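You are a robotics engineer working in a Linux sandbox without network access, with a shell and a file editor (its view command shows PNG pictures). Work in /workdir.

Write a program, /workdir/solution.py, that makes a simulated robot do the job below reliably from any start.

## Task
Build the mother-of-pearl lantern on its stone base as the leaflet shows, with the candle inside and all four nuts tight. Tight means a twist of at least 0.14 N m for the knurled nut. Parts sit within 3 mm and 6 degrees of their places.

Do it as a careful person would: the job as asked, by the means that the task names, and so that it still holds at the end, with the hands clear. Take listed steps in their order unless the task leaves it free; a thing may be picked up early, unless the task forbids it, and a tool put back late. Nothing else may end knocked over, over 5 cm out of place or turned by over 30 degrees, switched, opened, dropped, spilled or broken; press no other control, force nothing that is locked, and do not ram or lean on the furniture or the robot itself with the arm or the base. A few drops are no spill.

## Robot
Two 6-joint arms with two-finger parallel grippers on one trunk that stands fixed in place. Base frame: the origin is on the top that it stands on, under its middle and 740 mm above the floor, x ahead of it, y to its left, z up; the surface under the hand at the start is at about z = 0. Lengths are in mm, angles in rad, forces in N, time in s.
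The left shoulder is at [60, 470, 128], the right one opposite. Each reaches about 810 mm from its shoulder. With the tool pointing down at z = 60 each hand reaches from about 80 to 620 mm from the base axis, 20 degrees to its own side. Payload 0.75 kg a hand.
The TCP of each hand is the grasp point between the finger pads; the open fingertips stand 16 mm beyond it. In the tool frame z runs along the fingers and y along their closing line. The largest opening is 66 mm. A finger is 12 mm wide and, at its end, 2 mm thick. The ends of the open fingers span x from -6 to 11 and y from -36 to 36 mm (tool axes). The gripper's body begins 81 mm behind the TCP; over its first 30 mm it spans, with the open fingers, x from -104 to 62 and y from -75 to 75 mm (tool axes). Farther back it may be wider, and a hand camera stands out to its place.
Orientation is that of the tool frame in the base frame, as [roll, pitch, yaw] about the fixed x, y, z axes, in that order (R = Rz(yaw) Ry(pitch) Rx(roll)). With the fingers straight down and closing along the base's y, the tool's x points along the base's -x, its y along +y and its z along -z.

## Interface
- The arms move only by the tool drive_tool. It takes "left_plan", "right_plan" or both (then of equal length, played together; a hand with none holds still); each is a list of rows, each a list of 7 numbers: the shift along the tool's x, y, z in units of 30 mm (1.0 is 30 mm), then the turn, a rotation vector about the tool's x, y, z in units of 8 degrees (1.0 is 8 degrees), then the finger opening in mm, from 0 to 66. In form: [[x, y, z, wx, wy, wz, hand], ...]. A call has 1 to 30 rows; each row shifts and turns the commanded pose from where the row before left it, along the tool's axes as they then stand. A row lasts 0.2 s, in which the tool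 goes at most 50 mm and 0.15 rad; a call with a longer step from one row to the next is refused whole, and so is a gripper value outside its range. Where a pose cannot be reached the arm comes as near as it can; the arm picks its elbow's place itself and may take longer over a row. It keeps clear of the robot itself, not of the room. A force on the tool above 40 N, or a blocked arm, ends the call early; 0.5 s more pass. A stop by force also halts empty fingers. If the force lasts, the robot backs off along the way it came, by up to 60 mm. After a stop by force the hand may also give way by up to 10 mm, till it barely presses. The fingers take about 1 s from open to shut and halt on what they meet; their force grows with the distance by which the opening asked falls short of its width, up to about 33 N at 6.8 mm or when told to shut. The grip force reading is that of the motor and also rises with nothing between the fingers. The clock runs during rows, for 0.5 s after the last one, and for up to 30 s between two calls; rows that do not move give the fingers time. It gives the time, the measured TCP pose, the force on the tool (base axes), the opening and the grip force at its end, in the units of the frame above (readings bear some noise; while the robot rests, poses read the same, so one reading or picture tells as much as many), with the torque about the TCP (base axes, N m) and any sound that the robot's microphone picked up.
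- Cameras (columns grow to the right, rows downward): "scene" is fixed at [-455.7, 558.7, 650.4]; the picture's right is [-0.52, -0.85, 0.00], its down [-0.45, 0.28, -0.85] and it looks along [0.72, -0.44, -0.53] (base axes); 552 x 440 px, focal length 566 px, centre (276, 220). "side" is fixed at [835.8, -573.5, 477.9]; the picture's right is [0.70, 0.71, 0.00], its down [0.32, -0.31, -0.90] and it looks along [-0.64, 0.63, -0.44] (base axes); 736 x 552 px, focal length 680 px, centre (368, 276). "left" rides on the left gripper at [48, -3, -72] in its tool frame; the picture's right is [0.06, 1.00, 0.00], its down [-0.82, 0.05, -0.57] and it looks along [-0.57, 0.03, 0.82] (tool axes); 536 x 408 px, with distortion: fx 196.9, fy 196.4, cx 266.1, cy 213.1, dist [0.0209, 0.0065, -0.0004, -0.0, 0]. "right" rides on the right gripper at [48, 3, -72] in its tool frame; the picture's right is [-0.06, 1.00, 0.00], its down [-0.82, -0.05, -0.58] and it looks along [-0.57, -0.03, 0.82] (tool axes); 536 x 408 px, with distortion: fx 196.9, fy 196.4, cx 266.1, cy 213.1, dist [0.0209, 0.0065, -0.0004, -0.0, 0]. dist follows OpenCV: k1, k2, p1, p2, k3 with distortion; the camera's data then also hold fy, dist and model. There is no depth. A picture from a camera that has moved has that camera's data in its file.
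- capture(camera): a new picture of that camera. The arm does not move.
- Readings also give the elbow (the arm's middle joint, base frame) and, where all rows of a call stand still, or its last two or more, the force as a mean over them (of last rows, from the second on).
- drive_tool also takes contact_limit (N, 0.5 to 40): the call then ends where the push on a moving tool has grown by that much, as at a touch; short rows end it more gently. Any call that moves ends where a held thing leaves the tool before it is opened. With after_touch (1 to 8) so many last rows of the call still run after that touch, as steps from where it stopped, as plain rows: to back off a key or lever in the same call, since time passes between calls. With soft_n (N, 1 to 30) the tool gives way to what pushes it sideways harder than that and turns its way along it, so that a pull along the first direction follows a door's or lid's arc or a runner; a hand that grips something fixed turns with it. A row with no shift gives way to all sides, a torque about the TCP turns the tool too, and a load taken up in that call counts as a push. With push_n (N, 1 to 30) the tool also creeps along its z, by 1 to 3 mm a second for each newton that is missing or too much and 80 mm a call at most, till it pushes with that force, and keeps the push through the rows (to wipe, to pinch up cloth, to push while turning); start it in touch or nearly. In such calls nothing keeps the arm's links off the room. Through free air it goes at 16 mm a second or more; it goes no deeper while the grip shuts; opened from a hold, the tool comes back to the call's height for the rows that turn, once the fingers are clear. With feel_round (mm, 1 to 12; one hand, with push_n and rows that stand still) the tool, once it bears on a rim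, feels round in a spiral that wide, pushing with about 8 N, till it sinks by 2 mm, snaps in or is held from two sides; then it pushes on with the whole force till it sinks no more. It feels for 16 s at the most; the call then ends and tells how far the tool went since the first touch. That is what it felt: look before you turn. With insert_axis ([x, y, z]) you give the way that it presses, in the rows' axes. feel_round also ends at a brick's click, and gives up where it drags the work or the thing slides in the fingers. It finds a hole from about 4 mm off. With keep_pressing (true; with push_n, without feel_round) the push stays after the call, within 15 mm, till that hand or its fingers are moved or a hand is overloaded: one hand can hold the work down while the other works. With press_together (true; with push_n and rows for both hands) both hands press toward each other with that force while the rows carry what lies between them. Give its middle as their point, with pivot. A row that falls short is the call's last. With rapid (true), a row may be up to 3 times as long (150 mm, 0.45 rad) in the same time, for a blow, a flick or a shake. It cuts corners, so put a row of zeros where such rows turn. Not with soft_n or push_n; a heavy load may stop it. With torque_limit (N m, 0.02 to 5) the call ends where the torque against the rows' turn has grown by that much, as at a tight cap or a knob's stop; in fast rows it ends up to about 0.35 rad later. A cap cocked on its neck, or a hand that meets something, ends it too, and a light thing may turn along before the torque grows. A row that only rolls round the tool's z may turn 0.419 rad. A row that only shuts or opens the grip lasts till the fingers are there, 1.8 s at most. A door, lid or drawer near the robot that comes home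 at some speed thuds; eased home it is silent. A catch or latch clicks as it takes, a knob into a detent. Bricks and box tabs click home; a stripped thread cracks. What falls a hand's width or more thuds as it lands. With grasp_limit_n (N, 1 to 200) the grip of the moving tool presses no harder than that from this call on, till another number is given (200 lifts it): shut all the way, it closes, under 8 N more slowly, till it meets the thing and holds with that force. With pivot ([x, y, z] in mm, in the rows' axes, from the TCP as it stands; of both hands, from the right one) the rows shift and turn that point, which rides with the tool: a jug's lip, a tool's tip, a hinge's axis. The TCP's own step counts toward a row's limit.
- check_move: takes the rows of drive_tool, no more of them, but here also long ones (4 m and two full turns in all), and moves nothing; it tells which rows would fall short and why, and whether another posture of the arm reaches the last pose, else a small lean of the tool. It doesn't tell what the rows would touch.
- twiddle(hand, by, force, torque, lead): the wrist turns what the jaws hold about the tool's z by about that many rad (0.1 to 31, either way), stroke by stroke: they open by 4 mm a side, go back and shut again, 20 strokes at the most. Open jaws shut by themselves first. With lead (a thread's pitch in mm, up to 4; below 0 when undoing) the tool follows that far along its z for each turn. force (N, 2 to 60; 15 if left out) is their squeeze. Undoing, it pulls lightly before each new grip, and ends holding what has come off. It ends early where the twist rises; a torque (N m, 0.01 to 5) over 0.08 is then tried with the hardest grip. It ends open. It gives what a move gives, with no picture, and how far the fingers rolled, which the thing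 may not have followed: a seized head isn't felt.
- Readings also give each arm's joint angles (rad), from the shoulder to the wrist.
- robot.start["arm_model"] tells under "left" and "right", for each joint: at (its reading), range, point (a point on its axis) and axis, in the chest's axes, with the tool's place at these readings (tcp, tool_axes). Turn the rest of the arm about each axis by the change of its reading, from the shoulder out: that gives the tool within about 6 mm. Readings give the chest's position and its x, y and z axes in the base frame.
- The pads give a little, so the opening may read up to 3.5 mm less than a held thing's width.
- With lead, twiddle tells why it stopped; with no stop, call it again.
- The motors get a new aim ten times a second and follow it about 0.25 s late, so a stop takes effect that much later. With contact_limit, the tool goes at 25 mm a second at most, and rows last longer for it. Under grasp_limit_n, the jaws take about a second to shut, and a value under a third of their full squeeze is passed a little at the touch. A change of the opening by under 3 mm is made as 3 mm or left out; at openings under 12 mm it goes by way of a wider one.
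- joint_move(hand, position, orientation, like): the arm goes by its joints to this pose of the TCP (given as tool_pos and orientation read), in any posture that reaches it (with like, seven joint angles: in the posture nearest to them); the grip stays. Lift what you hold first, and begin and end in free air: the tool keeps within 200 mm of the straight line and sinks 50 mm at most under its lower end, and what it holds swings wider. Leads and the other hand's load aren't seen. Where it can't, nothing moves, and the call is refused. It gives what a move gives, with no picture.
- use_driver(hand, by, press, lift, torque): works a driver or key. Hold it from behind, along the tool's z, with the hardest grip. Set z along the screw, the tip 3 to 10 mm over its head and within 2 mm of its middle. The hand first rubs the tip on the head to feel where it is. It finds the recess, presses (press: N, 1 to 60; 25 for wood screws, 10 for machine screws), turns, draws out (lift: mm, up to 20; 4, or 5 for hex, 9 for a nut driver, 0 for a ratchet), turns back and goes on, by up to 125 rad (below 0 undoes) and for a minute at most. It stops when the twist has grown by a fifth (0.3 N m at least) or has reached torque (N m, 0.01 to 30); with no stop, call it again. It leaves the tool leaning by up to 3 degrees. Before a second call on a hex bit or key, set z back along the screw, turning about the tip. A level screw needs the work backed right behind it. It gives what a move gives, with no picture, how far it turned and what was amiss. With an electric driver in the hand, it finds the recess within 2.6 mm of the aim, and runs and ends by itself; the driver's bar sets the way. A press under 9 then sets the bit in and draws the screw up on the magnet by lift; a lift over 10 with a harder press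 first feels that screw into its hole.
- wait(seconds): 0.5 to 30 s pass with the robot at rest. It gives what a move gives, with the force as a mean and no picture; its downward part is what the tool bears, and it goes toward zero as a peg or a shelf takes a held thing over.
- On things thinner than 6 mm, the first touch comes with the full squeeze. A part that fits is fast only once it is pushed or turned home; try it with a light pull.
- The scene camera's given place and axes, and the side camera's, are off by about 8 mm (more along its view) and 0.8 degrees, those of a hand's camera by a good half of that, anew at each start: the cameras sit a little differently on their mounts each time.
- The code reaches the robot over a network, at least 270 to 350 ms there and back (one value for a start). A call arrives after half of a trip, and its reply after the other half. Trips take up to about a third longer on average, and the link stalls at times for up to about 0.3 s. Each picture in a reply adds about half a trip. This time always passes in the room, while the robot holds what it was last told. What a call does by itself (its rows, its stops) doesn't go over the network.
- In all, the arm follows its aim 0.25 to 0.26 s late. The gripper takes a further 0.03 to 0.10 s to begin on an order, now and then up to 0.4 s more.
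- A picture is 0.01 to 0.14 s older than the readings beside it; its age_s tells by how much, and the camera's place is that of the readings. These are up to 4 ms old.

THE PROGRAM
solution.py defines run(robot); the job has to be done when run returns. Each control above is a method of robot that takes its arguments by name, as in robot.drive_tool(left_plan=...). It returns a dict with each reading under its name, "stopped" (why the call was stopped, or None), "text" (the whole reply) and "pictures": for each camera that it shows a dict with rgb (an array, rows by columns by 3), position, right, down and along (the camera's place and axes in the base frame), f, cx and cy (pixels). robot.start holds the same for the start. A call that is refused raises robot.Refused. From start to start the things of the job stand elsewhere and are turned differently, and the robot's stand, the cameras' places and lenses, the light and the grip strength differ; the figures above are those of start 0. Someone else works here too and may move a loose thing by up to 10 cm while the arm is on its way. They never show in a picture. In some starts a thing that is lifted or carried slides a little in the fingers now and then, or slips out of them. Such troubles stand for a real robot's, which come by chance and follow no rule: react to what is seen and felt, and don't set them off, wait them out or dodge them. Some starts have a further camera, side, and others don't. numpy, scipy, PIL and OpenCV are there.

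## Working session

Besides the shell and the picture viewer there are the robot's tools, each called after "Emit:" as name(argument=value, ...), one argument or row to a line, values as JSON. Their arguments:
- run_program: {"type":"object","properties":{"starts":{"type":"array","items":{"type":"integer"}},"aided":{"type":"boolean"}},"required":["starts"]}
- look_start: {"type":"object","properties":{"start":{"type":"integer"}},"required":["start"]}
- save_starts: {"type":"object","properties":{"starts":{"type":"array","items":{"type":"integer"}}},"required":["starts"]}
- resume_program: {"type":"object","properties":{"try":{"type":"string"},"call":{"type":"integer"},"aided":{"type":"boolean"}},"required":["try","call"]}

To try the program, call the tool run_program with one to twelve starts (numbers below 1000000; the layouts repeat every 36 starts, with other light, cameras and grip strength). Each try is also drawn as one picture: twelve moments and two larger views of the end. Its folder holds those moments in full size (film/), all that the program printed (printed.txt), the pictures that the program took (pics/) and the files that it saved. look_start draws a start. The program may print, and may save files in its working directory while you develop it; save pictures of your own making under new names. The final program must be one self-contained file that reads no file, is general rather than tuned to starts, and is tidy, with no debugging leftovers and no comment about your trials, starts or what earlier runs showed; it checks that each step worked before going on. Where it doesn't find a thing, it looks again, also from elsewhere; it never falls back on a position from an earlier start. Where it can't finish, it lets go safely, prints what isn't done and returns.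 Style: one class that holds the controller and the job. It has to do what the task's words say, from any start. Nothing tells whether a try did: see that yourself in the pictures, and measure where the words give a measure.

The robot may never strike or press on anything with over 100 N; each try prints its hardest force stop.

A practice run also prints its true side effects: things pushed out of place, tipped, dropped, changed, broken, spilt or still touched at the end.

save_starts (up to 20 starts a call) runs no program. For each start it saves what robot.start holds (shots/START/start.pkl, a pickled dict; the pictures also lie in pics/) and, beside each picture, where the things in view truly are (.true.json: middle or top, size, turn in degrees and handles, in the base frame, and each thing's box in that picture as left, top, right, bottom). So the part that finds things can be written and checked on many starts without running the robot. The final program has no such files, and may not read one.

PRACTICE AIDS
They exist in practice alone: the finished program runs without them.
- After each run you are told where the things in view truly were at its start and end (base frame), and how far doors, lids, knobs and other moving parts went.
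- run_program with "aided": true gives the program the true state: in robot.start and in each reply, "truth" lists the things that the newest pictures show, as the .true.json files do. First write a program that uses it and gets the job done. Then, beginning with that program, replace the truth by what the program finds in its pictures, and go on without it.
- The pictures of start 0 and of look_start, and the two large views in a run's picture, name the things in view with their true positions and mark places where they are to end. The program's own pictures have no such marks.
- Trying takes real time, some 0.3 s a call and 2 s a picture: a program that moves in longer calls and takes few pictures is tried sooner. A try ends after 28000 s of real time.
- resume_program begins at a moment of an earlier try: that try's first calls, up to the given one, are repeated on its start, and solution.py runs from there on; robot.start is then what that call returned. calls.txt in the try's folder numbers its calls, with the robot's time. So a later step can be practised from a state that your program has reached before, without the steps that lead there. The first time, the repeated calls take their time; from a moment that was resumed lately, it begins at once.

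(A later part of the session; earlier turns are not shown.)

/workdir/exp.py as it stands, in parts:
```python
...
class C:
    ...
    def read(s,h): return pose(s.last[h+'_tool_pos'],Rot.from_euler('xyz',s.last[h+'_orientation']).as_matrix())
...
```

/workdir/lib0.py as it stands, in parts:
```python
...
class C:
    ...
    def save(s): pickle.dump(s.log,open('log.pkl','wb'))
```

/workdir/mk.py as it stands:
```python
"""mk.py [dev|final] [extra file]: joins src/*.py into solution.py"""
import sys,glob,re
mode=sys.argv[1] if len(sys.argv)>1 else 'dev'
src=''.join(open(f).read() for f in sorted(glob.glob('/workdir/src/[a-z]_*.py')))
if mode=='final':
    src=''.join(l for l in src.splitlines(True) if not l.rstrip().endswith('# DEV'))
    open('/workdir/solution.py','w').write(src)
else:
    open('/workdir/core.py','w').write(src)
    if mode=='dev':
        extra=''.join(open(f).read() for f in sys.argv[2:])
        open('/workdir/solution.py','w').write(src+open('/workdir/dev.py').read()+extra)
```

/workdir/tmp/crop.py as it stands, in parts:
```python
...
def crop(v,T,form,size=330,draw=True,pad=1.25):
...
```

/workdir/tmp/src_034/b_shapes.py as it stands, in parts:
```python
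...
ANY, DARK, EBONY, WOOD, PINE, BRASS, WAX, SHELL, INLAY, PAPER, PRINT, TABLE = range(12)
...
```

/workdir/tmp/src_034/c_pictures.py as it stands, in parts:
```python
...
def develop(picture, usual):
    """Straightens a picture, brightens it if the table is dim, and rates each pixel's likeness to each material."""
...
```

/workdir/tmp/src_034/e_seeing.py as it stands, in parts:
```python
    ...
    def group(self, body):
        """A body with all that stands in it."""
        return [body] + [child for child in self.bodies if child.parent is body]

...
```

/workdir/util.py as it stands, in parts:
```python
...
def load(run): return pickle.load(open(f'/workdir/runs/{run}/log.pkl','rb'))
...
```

View /workdir/tmp/a.jpg

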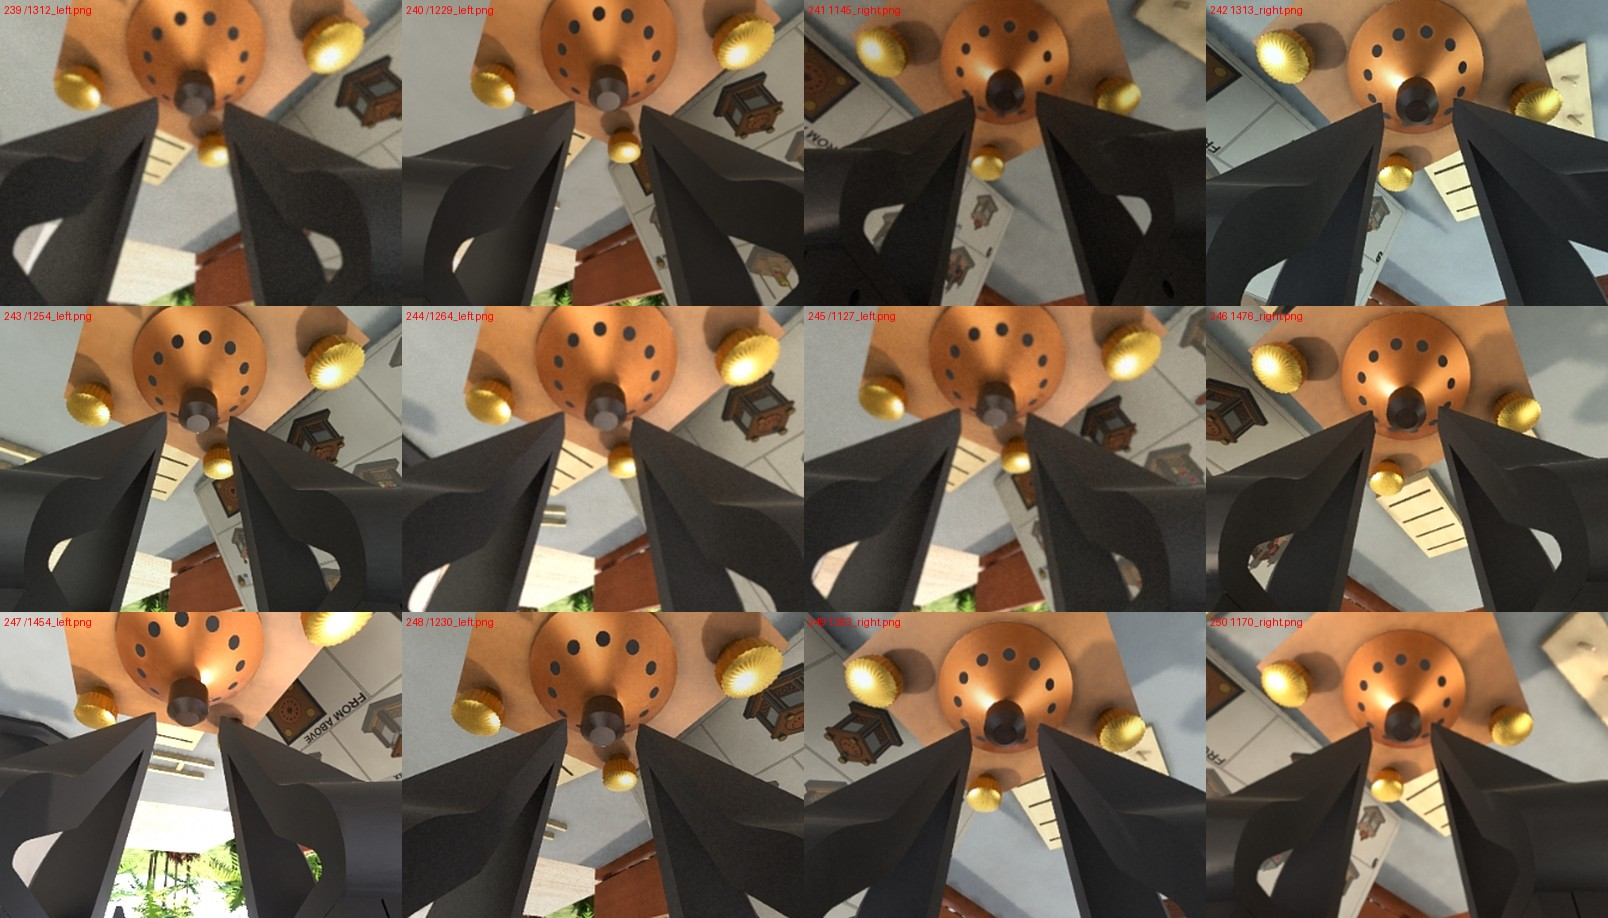

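```bash
cd /workdir; python - <<'E'
from PIL import Image, ImageDraw
import glob,re
W,H=400,300
M=Image.new('RGB',(4*W,3*H))
N=Image.new('RGB',(4*W,3*H))
for k,s in enumerate(range(239,251)):
    fs=sorted(glob.glob(f'runs/034_start{s}/pics/*.png'),key=lambda f:int(re.search(r'/(\d+)_[a-z]+\.png',f).group(1)))
    fs=[f for f in fs if 'left' in f or 'right' in f]
    im=Image.open(fs[-1]).convert('RGB').crop((80,0,480,300))
    ImageDraw.Draw(im).text((4,4),f'{s}',fill=(255,0,0))
    M.paste(im,((k%4)*W,(k//4)*H))
    im=Image.open(sorted(glob.glob(f'runs/034_start{s}/film/11_*'))[0]).convert('RGB').crop((200,110,480,320)).resize((W,H),Image.LANCZOS)
    ImageDraw.Draw(im).text((4,4),f'{s}',fill=(255,0,0))
    N.paste(im,((k%4)*W,(k//4)*H))
M.save('tmp/a.jpg',quality=90);N.save('tmp/b.jpg',quality=90)
E
```

```text
(no output)
```

View /workdir/tmp/a.jpg

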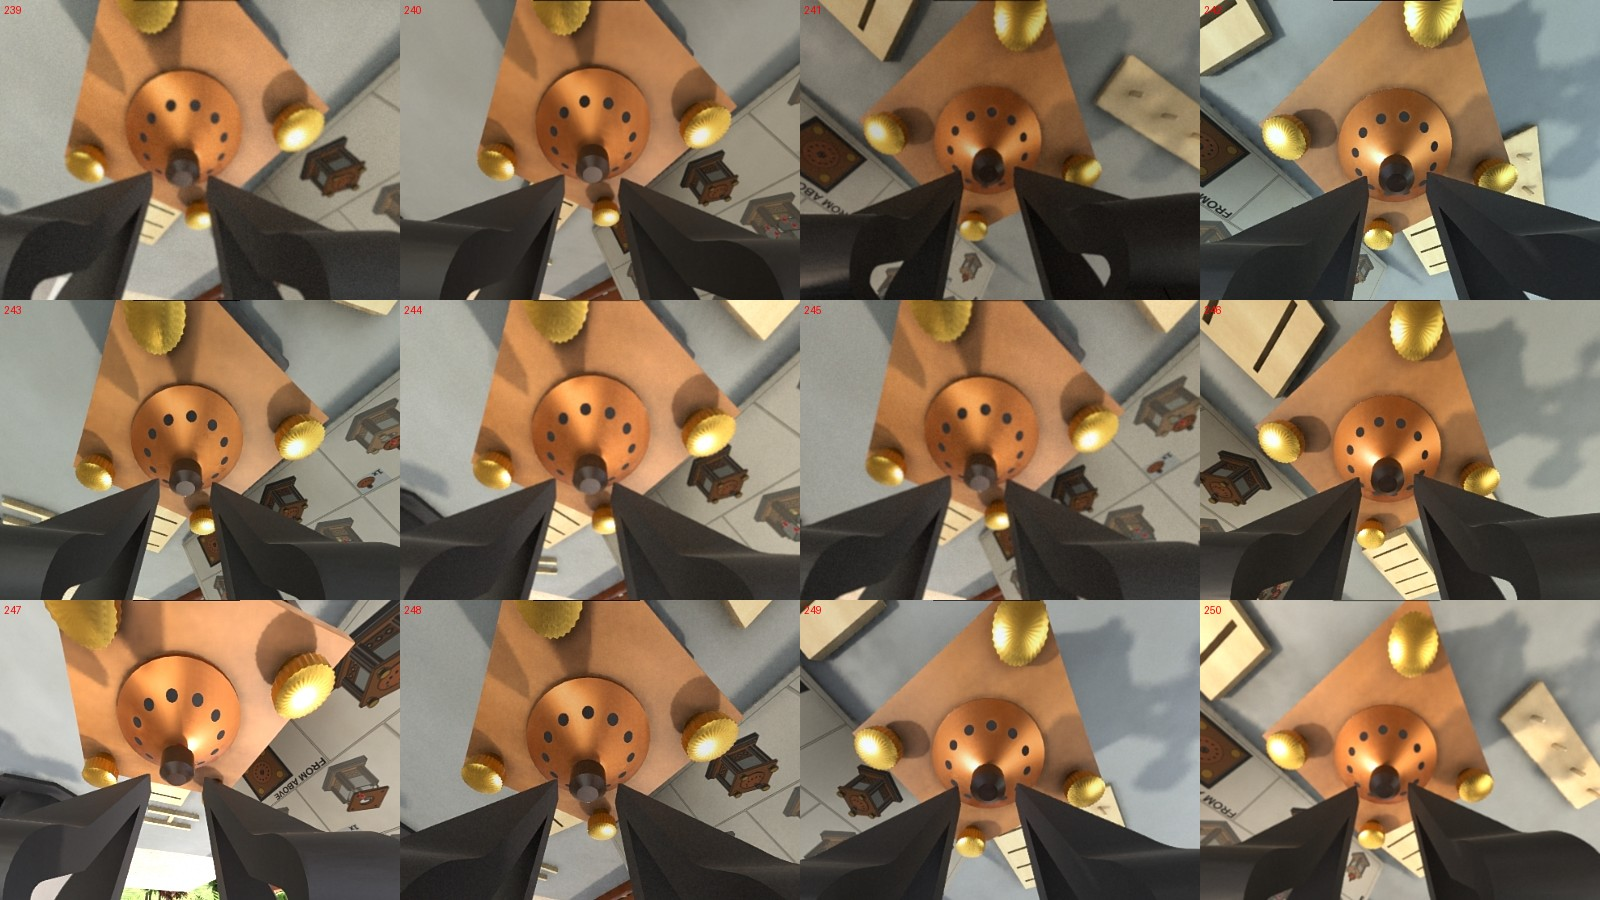

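View /workdir/tmp/b.jpg

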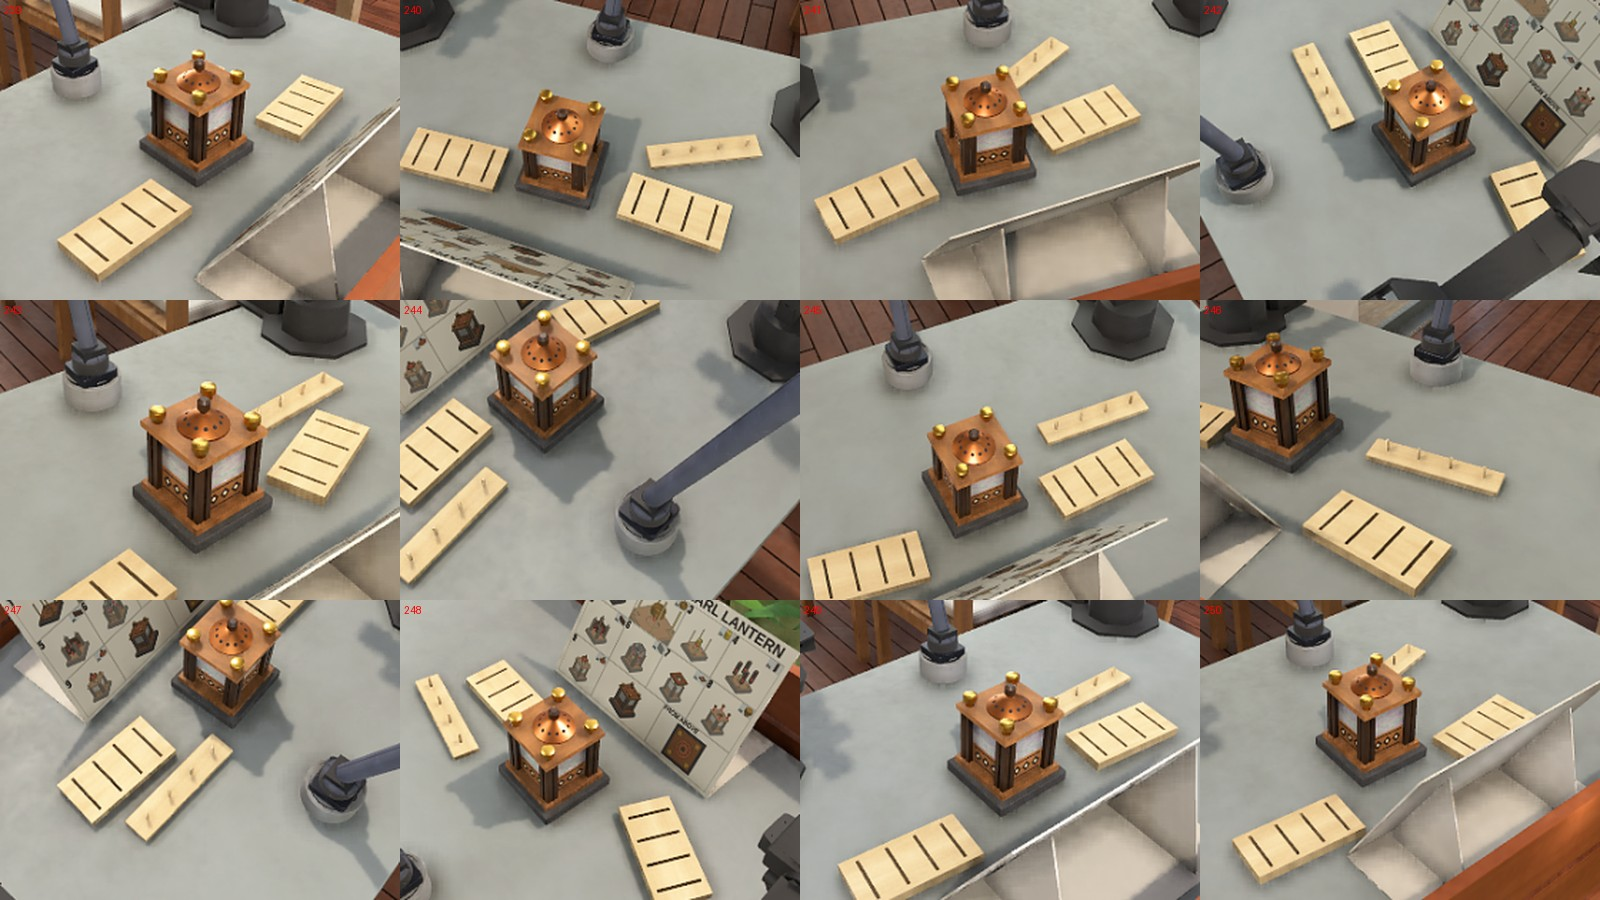

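```bash
cd /workdir; cat ov.py | head -60; cat lab.py | head -80; cat runs/034_start244/printed.txt; sed -n 1,3p runs/034_start244/calls.txt; ls runs/034_start244/pics | grep png | sort -n | sed -n '1,12p' | tr '\n' ' '
```

```text
"""ov.py run n1 n2 ... [crop=x0,y0,x1,y1] [cols=3] [scale=..]: montage of overlays (or raw pictures with raw=1)"""
import sys,glob; sys.path.insert(0,'/workdir')
from util import *
run=sys.argv[1]; ns=[a for a in sys.argv[2:] if '=' not in a]; o=dict(a.split('=') for a in sys.argv[2:] if '=' in a)
x0,y0,x1,y1=map(int,o.get('crop','0,0,536,408').split(','))
ims=[]
for n in ns:
    if o.get('raw'): im=cv2.resize(cv2.imread(calls(run)[1][int(n)-1][2]['pictures'].popitem()[1]['file']),None,fx=2,fy=2,interpolation=cv2.INTER_CUBIC)
    else: im=cv2.imread(f'/workdir/runs/{run}/o{int(n):04d}.jpg')
    ims.append(im[2*y0:2*y1,2*x0:2*x1])
cols=int(o.get('cols',min(3,len(ims)))); sc=float(o.get('scale',min(1.5,1500/cols/ims[0].shape[1])))
montage(ims,cols,'/workdir/tmp/a.jpg',ns,sc)
import os; os.environ['OPENBLAS_NUM_THREADS']='1'
import sys; sys.path.insert(0,'/workdir')
import types
core=types.ModuleType('core'); sys.modules['core']=core
exec(compile(open('/workdir/core.py').read(),'/workdir/core.py','exec'),core.__dict__); exec(compile(open('/workdir/dev.py').read(),'/workdir/dev.py','exec'),core.__dict__)
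from core import *
import time,pickle,glob,json
from util import *
class Lab(LanternBuilder):
    def __init__(s,start): super().__init__(Record(start=start,n0=0,calls=[]))
    def view(s,side,pic,opening=66):
        arm=s.arms[side]; v=develop(pic,arm.table); v.arm=arm
        v.joints=joints_for(side,camera_pose(pic)@inv(arm.mount)); v.opening=opening; s.revisit(v); return v
    def keep(s,view): pass
    def checkpoint(s,kind): pass
def overlay(view,scale=2):
    im=cv2.resize(np.clip(view.rgb[:,:,::-1],0,255).astype(np.uint8),None,fx=scale,fy=scale,interpolation=cv2.INTER_CUBIC)
    for places,support,share in getattr(view,'marks',{}).values():
        for (u,v),g in zip(places,support):
            col=(255,0,255) if share<0.25 else (0,255,0) if g>0.3 else (0,200,255) if g>0.1 else (0,0,255)
            cv2.circle(im,(int(((u+.5)*scale-.5)*16),int(((v+.5)*scale-.5)*16)),18,col,-1,cv2.LINE_AA,4)
    return im
def start_of(n): return pickle.load(open(f'/workdir/shots/{n}/start.pkl','rb'))
def truth(n):
    T={}
    for f in glob.glob(f'/workdir/shots/{n%36}/pics/*.true.json'):
        for t in json.load(open(f))['things']: T[(t['name'],*t['centre'])]=t
    return list(T.values())
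def picture(cs,n):
    side,p=list(cs[n-1][2]['pictures'].items())[0]; p=dict(p); p['rgb']=cv2.imread(p['file'])[:,:,::-1].copy(); return side,p
def restore(run,n):
    """the builder as of the last checkpoint before call n"""
    f=[f for f in sorted(glob.glob(f'/workdir/runs/{run}/ck*.pkl')) if int(f[-8:-4])<n][-1]
    L=Lab.__new__(Lab); L.__dict__.update(pickle.load(open(f,'rb'))); L.robot=Record(n0=n,calls=[])
    for b in L.bodies: b.form=SHAPES[b.kind]; b.__dict__.setdefault("rank",0); b.__dict__.setdefault("tried",[])
    L.__dict__.setdefault('middle',L.base.local[1,3] if L.base.local is not None else 0); L.__dict__.setdefault('middle_doubt',0)
    for a in L.arms.values(): a.__dict__.setdefault('goal',a.joints); a.__dict__.setdefault('beyond',np.zeros(6))
    for a in L.arms.values(): a.__dict__.setdefault('table',Lab(calls(run)[0]).arms[a.side].table)
    L.__dict__.setdefault('stands', []); L.__dict__.setdefault('setbacks', 0)
    return L
def opening_at(cs,n,side):
    for c in cs[:n][::-1]:
        if isinstance(c[2],dict) and side+'_opening' in c[2]: return c[2][side+'_opening']
    return 66.
Setback: the nut is not where it was.
A view is left out: the right arm was stopped: out of reach.
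Setback: the post is not where it was.
Setback: the post is not where it was.
Setback: the post is not where it was.
Setback: the post is not where it was.
The lantern is built and its nuts are tight.
1 1.4 s joint_move
2 2.7 s joint_move
3 3.8 s joint_move
000_left.png 000_right.png 000_scene.png 000_side.png 008_left.png 012_left.png 016_left.png 020_left.png 023_left.png 027_left.png 031_left.png 035_left.png 
```

View /workdir/runs/034_start244/film.png

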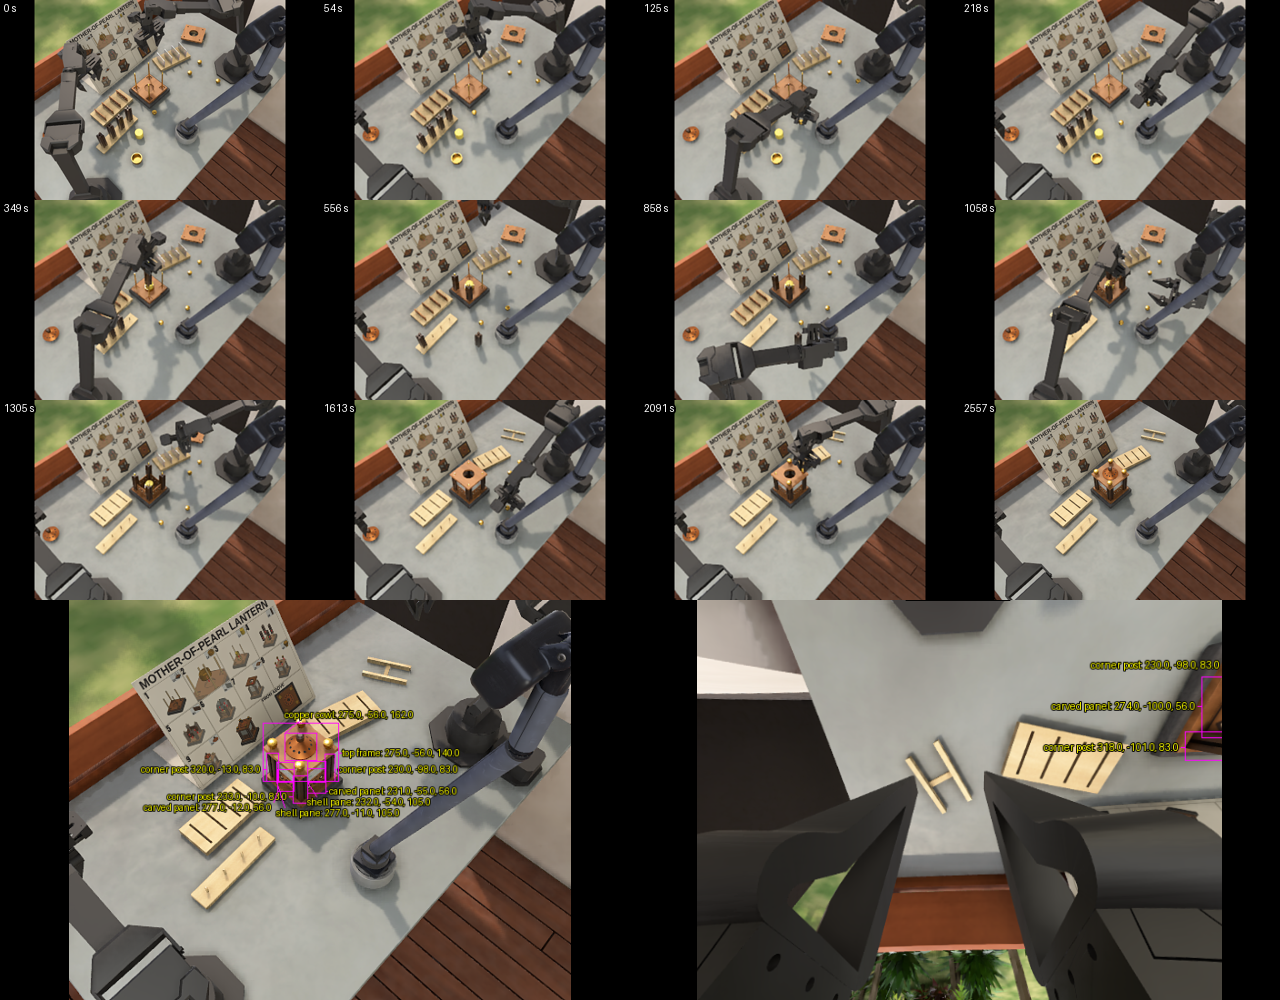

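```bash
cd /workdir; awk '$2>520 && $2<900' runs/034_start244/calls.txt | awk '{printf "%s:%s:%s ", $1,$2,substr($4,1,3)}'; echo; python - <<'E'
import glob,re,json
fs=sorted(glob.glob('runs/034_start244/pics/*.json'),key=lambda f:int(re.search(r'/(\d+)_[a-z]+\.',f).group(1)))
print(open(fs[10]).read()[:700])
E
```

```text
259:521.5:dri 260:521.9:cap 261:527.5:joi 262:535.0:dri 263:536.2:dri 264:537.2:joi 265:544.2:dri 266:547.4:dri 267:547.8:cap 268:549.1:joi 269:556.0:dri 270:559.0:dri 271:560.1:joi 272:565.0:dri 273:565.3:cap 274:566.6:joi 275:568.7:dri 276:569.0:cap 277:570.4:joi 278:573.7:dri 279:574.0:cap 280:578.3:joi 281:584.1:dri 282:584.4:cap 283:585.7:joi 284:588.2:dri 285:588.5:cap 286:589.9:joi 287:595.9:dri 288:596.2:cap 289:602.0:joi 290:609.6:dri 291:610.8:dri 292:611.9:joi 293:618.8:dri 294:622.2:dri 295:622.5:cap 296:625.3:dri 297:625.6:cap 298:627.1:dri 299:627.5:cap 300:629.3:dri 301:632.4:dri 302:632.7:cap 303:634.1:joi 304:641.3:dri 305:641.6:cap 306:643.4:dri 307:643.7:cap 308:645.8:dri 309:646.2:cap 310:648.7:dri 311:649.0:cap 312:656.2:dri 313:659.4:dri 314:659.8:cap 315:661.9:dri 316:668.8:dri 317:669.8:dri 318:670.2:cap 319:672.9:joi 320:678.2:dri 321:679.3:joi 322:683.6:dri 323:684.0:cap 324:686.5:dri 325:686.8:cap 326:688.5:dri 327:691.4:dri 328:691.7:cap 329:694.5:joi 330:698.7:dri 331:699.0:cap 332:701.5:dri 333:701.9:cap 334:704.0:dri 335:704.3:cap 336:706.3:dri 337:709.1:dri 338:709.5:cap 339:710.9:joi 340:717.2:dri 341:718.2:joi 342:725.2:dri 343:728.4:dri 344:728.7:cap 345:730.1:joi 346:737.0:dri 347:740.0:dri 348:741.1:joi 349:746.0:dri 350:746.3:cap 351:747.7:joi 352:749.7:dri 353:750.1:cap 354:751.5:joi 355:754.7:dri 356:755.0:cap 357:759.4:joi 358:764.9:dri 359:765.3:cap 360:766.6:joi 361:769.2:dri 362:769.5:cap 363:770.9:joi 364:776.9:dri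 365:777.2:cap 366:783.2:joi 367:790.8:dri 368:792.0:dri 369:793.0:joi 370:800.0:dri 371:803.3:dri 372:803.6:cap 373:805.0:joi 374:811.9:dri 375:814.9:dri 376:816.0:joi 377:820.9:dri 378:821.3:cap 379:822.7:joi 380:824.7:dri 381:825.1:cap 382:826.5:joi 383:829.7:dri 384:830.1:cap 385:834.6:joi 386:840.2:dri 387:840.6:cap 388:841.9:joi 389:844.4:dri 390:844.8:cap 391:846.2:joi 392:852.3:dri 393:852.6:cap 394:858.5:joi 395:866.1:dri 396:867.3:dri 397:868.4:joi 398:875.3:dri 399:878.8:dri 400:879.2:cap 401:881.9:dri 402:882.2:cap 403:883.7:dri 404:884.0:cap 405:885.9:dri 406:889.0:dri 407:889.3:cap 408:890.7:joi 409:896.5:dri 410:896.9:cap 411:898.8:dri 412:899.1:cap 
{"position": [373.2, 434.1, 345.6], "right": [-0.7412, 0.6581, 0.1322], "down": [0.6303, 0.6145, 0.4744], "along": [0.231, 0.4349, -0.8703], "f": 196.9, "cx": 266.1, "cy": 213.1, "fy": 196.4, "dist": [0.0209, 0.0065, -0.0004, -0.0, 0], "model": "radial", "age_s": 0.037}
```

```bash
cd /workdir; python - <<'E'
from PIL import Image, ImageDraw
import glob,re
fs=sorted(glob.glob('runs/034_start244/pics/*.png'),key=lambda f:int(re.search(r'/(\d+)_[a-z]+\.png',f).group(1)))
num=lambda f:int(re.search(r'/(\d+)_[a-z]+\.png',f).group(1))
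calls=[l.split() for l in open('runs/034_start244/calls.txt')]
# picture index: calls other than joint_move... find by matching
print([ (num(f),f[-9:-4]) for f in fs if 255<num(f)<420][:10])
import itertools
print(len(calls), num(fs[-1]))
E
grep -c . runs/034_start244/calls.txt; ls runs/034_start244/pics | grep png | sort -n | awk -F_ '$1>270 && $1<440' | tr '\n' ' '
```

```text
[(257, '_left'), (260, '_left'), (264, '_left'), (266, '_left'), (268, '_left'), (271, '_left'), (278, 'right'), (284, '_left'), (287, '_left'), (291, '_left')]
1197 1264
1197
271_left.png 278_right.png 284_left.png 287_left.png 291_left.png 294_left.png 297_left.png 300_left.png 308_right.png 315_left.png 318_left.png 321_left.png 324_left.png 328_left.png 331_left.png 339_right.png 341_right.png 343_right.png 346_right.png 349_right.png 351_right.png 353_right.png 355_right.png 359_right.png 363_right.png 368_left.png 370_left.png 374_left.png 377_left.png 379_left.png 381_left.png 384_left.png 391_right.png 397_left.png 400_left.png 403_left.png 406_left.png 410_left.png 413_left.png 420_right.png 427_left.png 430_left.png 433_left.png 436_left.png 439_left.png 
```

```bash
cd /workdir; python - <<'E'
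from PIL import Image, ImageDraw
ns=['271_left','278_right','284_left','308_right','363_right','391_right']
M=Image.new('RGB',(536*3,408*2))
for k,n in enumerate(ns):
    im=Image.open(f'runs/034_start244/pics/{n}.png').convert('RGB'); ImageDraw.Draw(im).text((4,4),n,fill=(255,0,0)); M.paste(im,(536*(k%3),408*(k//3)))
M.save('tmp/a.jpg',quality=90)
E
```

```text
(no output)
```

View /workdir/tmp/a.jpg

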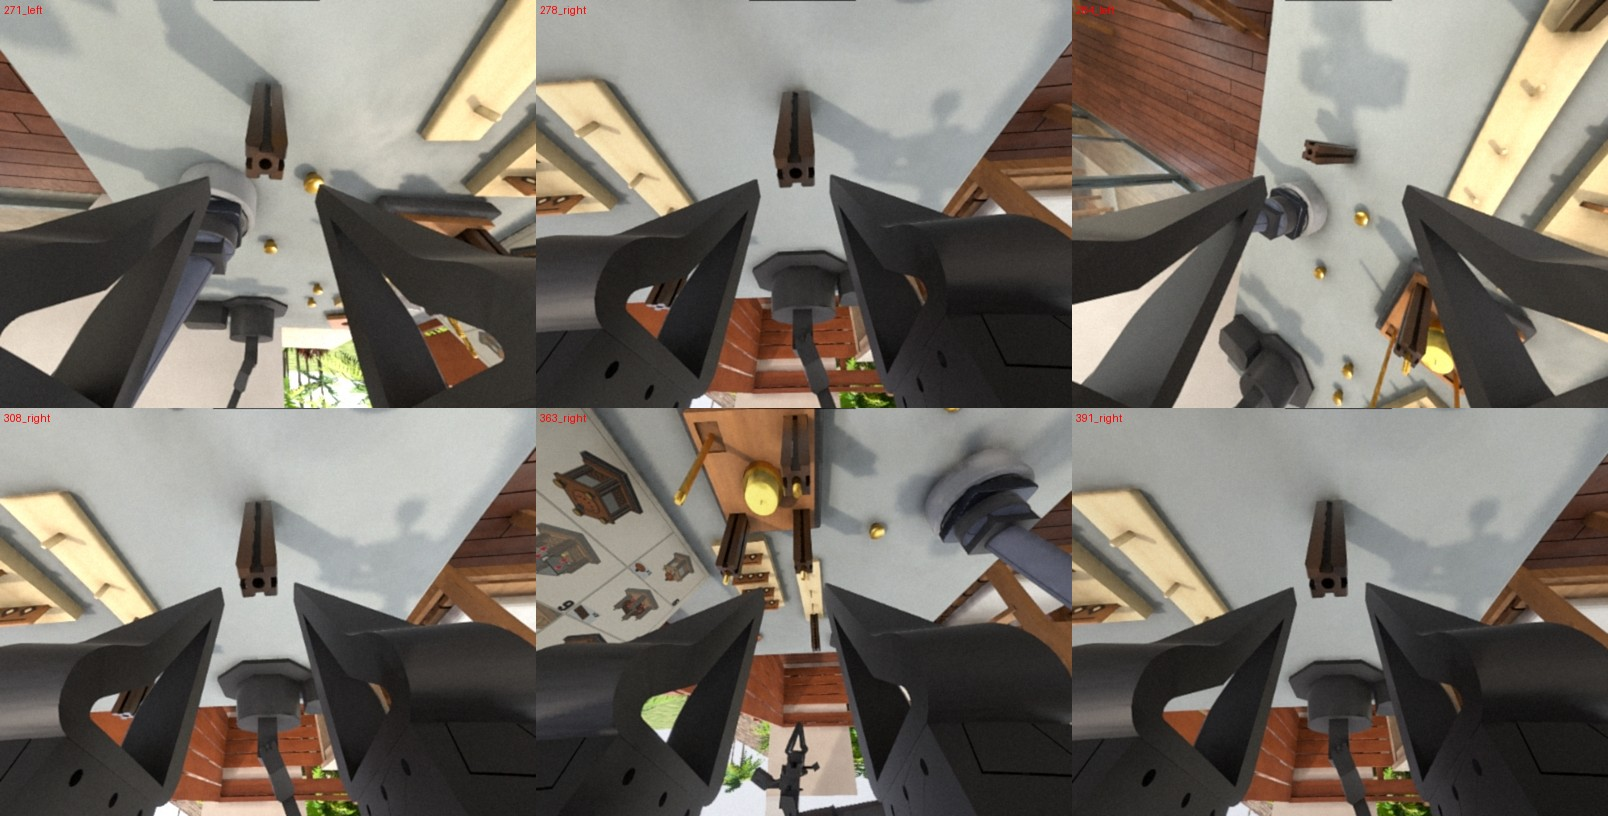

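```bash
cd /workdir; python mk.py core; cat > tmp/p244.py <<'E'
import sys; sys.path.insert(0,'/workdir')
from lab import *
def pic(run,n):
    p=json.load(open(f'/workdir/runs/{run}/pics/{n}.json')); p['rgb']=cv2.imread(f'/workdir/runs/{run}/pics/{n}.png')[:,:,::-1].copy(); return p
run='034_start244'
for side in ('left','right'):
    t=(0.1,0.03,5.2)
    for _ in range(3): t=develop(pic(run,'000_'+side),t).table
    print(side,np.round(t,3))
    if side=='right': tr=t
    else: tl=t
ims=[]
for n,t in (('271_left',tl),('278_right',tr),('308_right',tr),('339_right',tr),('420_right',tr)):
    p=pic(run,n); v=develop(p,t); print(n,np.round(v.table,3))
    rgb=cv2.GaussianBlur(v.rgb,(0,0),0.7); lg=np.log(rgb+8)
    for (u,w) in ((248,130),(270,130),(246,165),(270,165),(225,130),(290,130)):
        r,g,b=lg[w,u]; print('   ',u,w,v.rgb[w,u].round(), 'warm %.2f red %.2f light %.2f'%(r-b-v.table[0],(r-g-v.table[1])/max(r-b-v.table[0],0.1),g-v.table[2]), 'eb %.2f'%v.likeness[EBONY,w,u])
    a=np.clip(v.rgb[:,:,::-1],0,255).astype(np.uint8)[70:220,210:310]; b=cv2.cvtColor((v.likeness[EBONY,70:220,210:310]*255).astype(np.uint8),cv2.COLOR_GRAY2BGR)
    ims.append(cv2.resize(np.vstack([a,b]),None,fx=3,fy=3,interpolation=cv2.INTER_CUBIC))
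cv2.imwrite('/workdir/tmp/a.jpg',np.hstack(ims))
E
python tmp/p244.py
```

```text
left [0.05 0.   5.19]
right [0.04 0.   5.05]
271_left [ 0.05 -0.    5.29]
    248 130 [57. 51. 42.] warm 0.17 red 0.55 light -1.04 eb 0.81
    270 130 [43. 36. 29.] warm 0.28 red 0.55 light -1.49 eb 1.00
    246 165 [65. 58. 52.] warm 0.15 red 0.63 light -1.01 eb 0.68
    270 165 [22. 10.  3.] warm 0.80 red 0.52 light -2.13 eb 1.00
    225 130 [188. 187. 179.] warm -0.01 red -0.00 light -0.01 eb 0.00
    290 130 [175. 175. 165.] warm 0.01 red 0.08 light -0.08 eb 0.00
278_right [ 0.01 -0.01  5.21]
    248 130 [72. 52. 44.] warm 0.42 red 0.66 light -1.11 eb 1.00
    270 130 [64. 50. 41.] warm 0.39 red 0.62 light -1.14 eb 1.00
    246 165 [86. 64. 50.] warm 0.48 red 0.60 light -0.94 eb 1.00
    270 165 [71. 59. 55.] warm 0.23 red 0.78 light -1.00 eb 1.00
    225 130 [174. 181. 177.] warm -0.02 red -0.17 light 0.03 eb 0.00
    290 130 [140. 146. 148.] warm -0.05 red -0.25 light -0.17 eb 0.00
308_right [ 0.01 -0.01  5.3 ]
    248 130 [78. 62. 50.] warm 0.40 red 0.57 light -1.06 eb 1.00
    270 130 [73. 57. 48.] warm 0.36 red 0.62 light -1.11 eb 1.00
    246 165 [94. 68. 53.] warm 0.49 red 0.62 light -0.96 eb 1.00
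    270 165 [81. 67. 60.] warm 0.27 red 0.68 light -0.99 eb 1.00
    225 130 [192. 198. 195.] warm -0.02 red -0.14 light 0.03 eb 0.00
    290 130 [153. 160. 161.] warm -0.05 red -0.24 light -0.18 eb 0.00
339_right [ 0.   -0.01  5.19]
    248 130 [64. 47. 37.] warm 0.47 red 0.62 light -1.20 eb 1.00
    270 130 [48. 38. 32.] warm 0.35 red 0.66 light -1.38 eb 1.00
    246 165 [66. 51. 44.] warm 0.33 red 0.69 light -1.14 eb 1.00
    270 165 [76. 66. 59.] warm 0.23 red 0.72 light -1.02 eb 1.00
    225 130 [181. 184. 181.] warm -0.01 red -0.04 light 0.06 eb 0.00
    290 130 [185. 187. 185.] warm -0.01 red 0.02 light 0.07 eb 0.00
420_right [ 0.01 -0.01  5.17]
    248 130 [69. 53. 42.] warm 0.42 red 0.61 light -1.07 eb 1.00
    270 130 [51. 42. 36.] warm 0.28 red 0.63 light -1.25 eb 1.00
    246 165 [75. 59. 48.] warm 0.41 red 0.59 light -1.01 eb 1.00
    270 165 [75. 64. 60.] warm 0.21 red 0.78 light -0.99 eb 1.00
    225 130 [166. 171. 168.] warm -0.02 red -0.11 light 0.02 eb 0.00
    290 130 [137. 141. 143.] warm -0.05 red -0.23 light -0.16 eb 0.00
```

View /workdir/tmp/a.jpg

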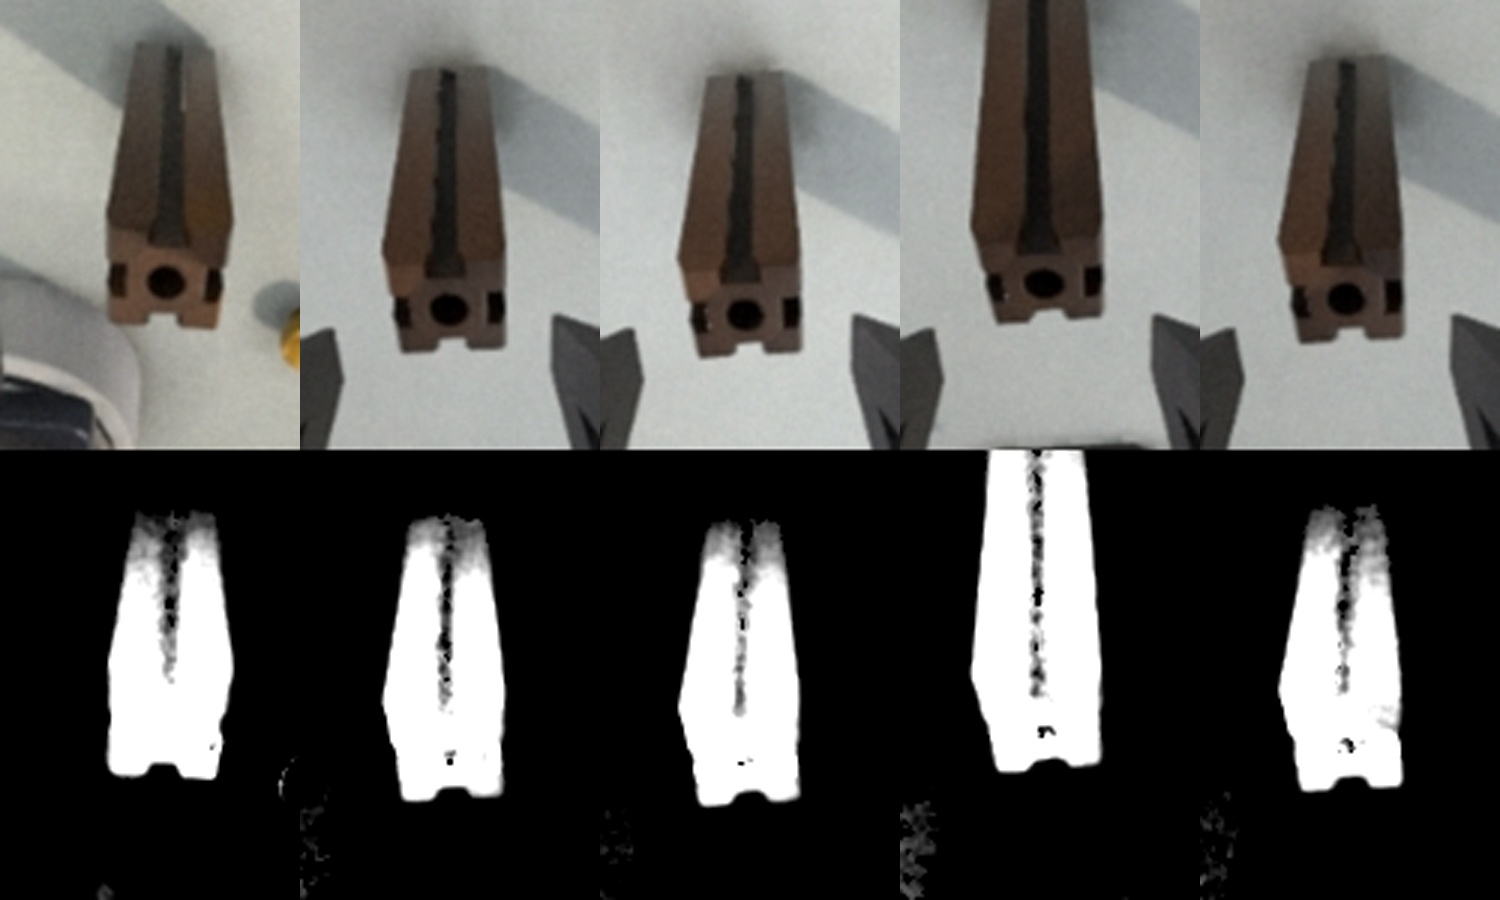

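```bash
cd /workdir
python mk.py dev; df -h /workdir | tail -1
```

```text
/dev/vda        252G   24G   59G  29% /
```

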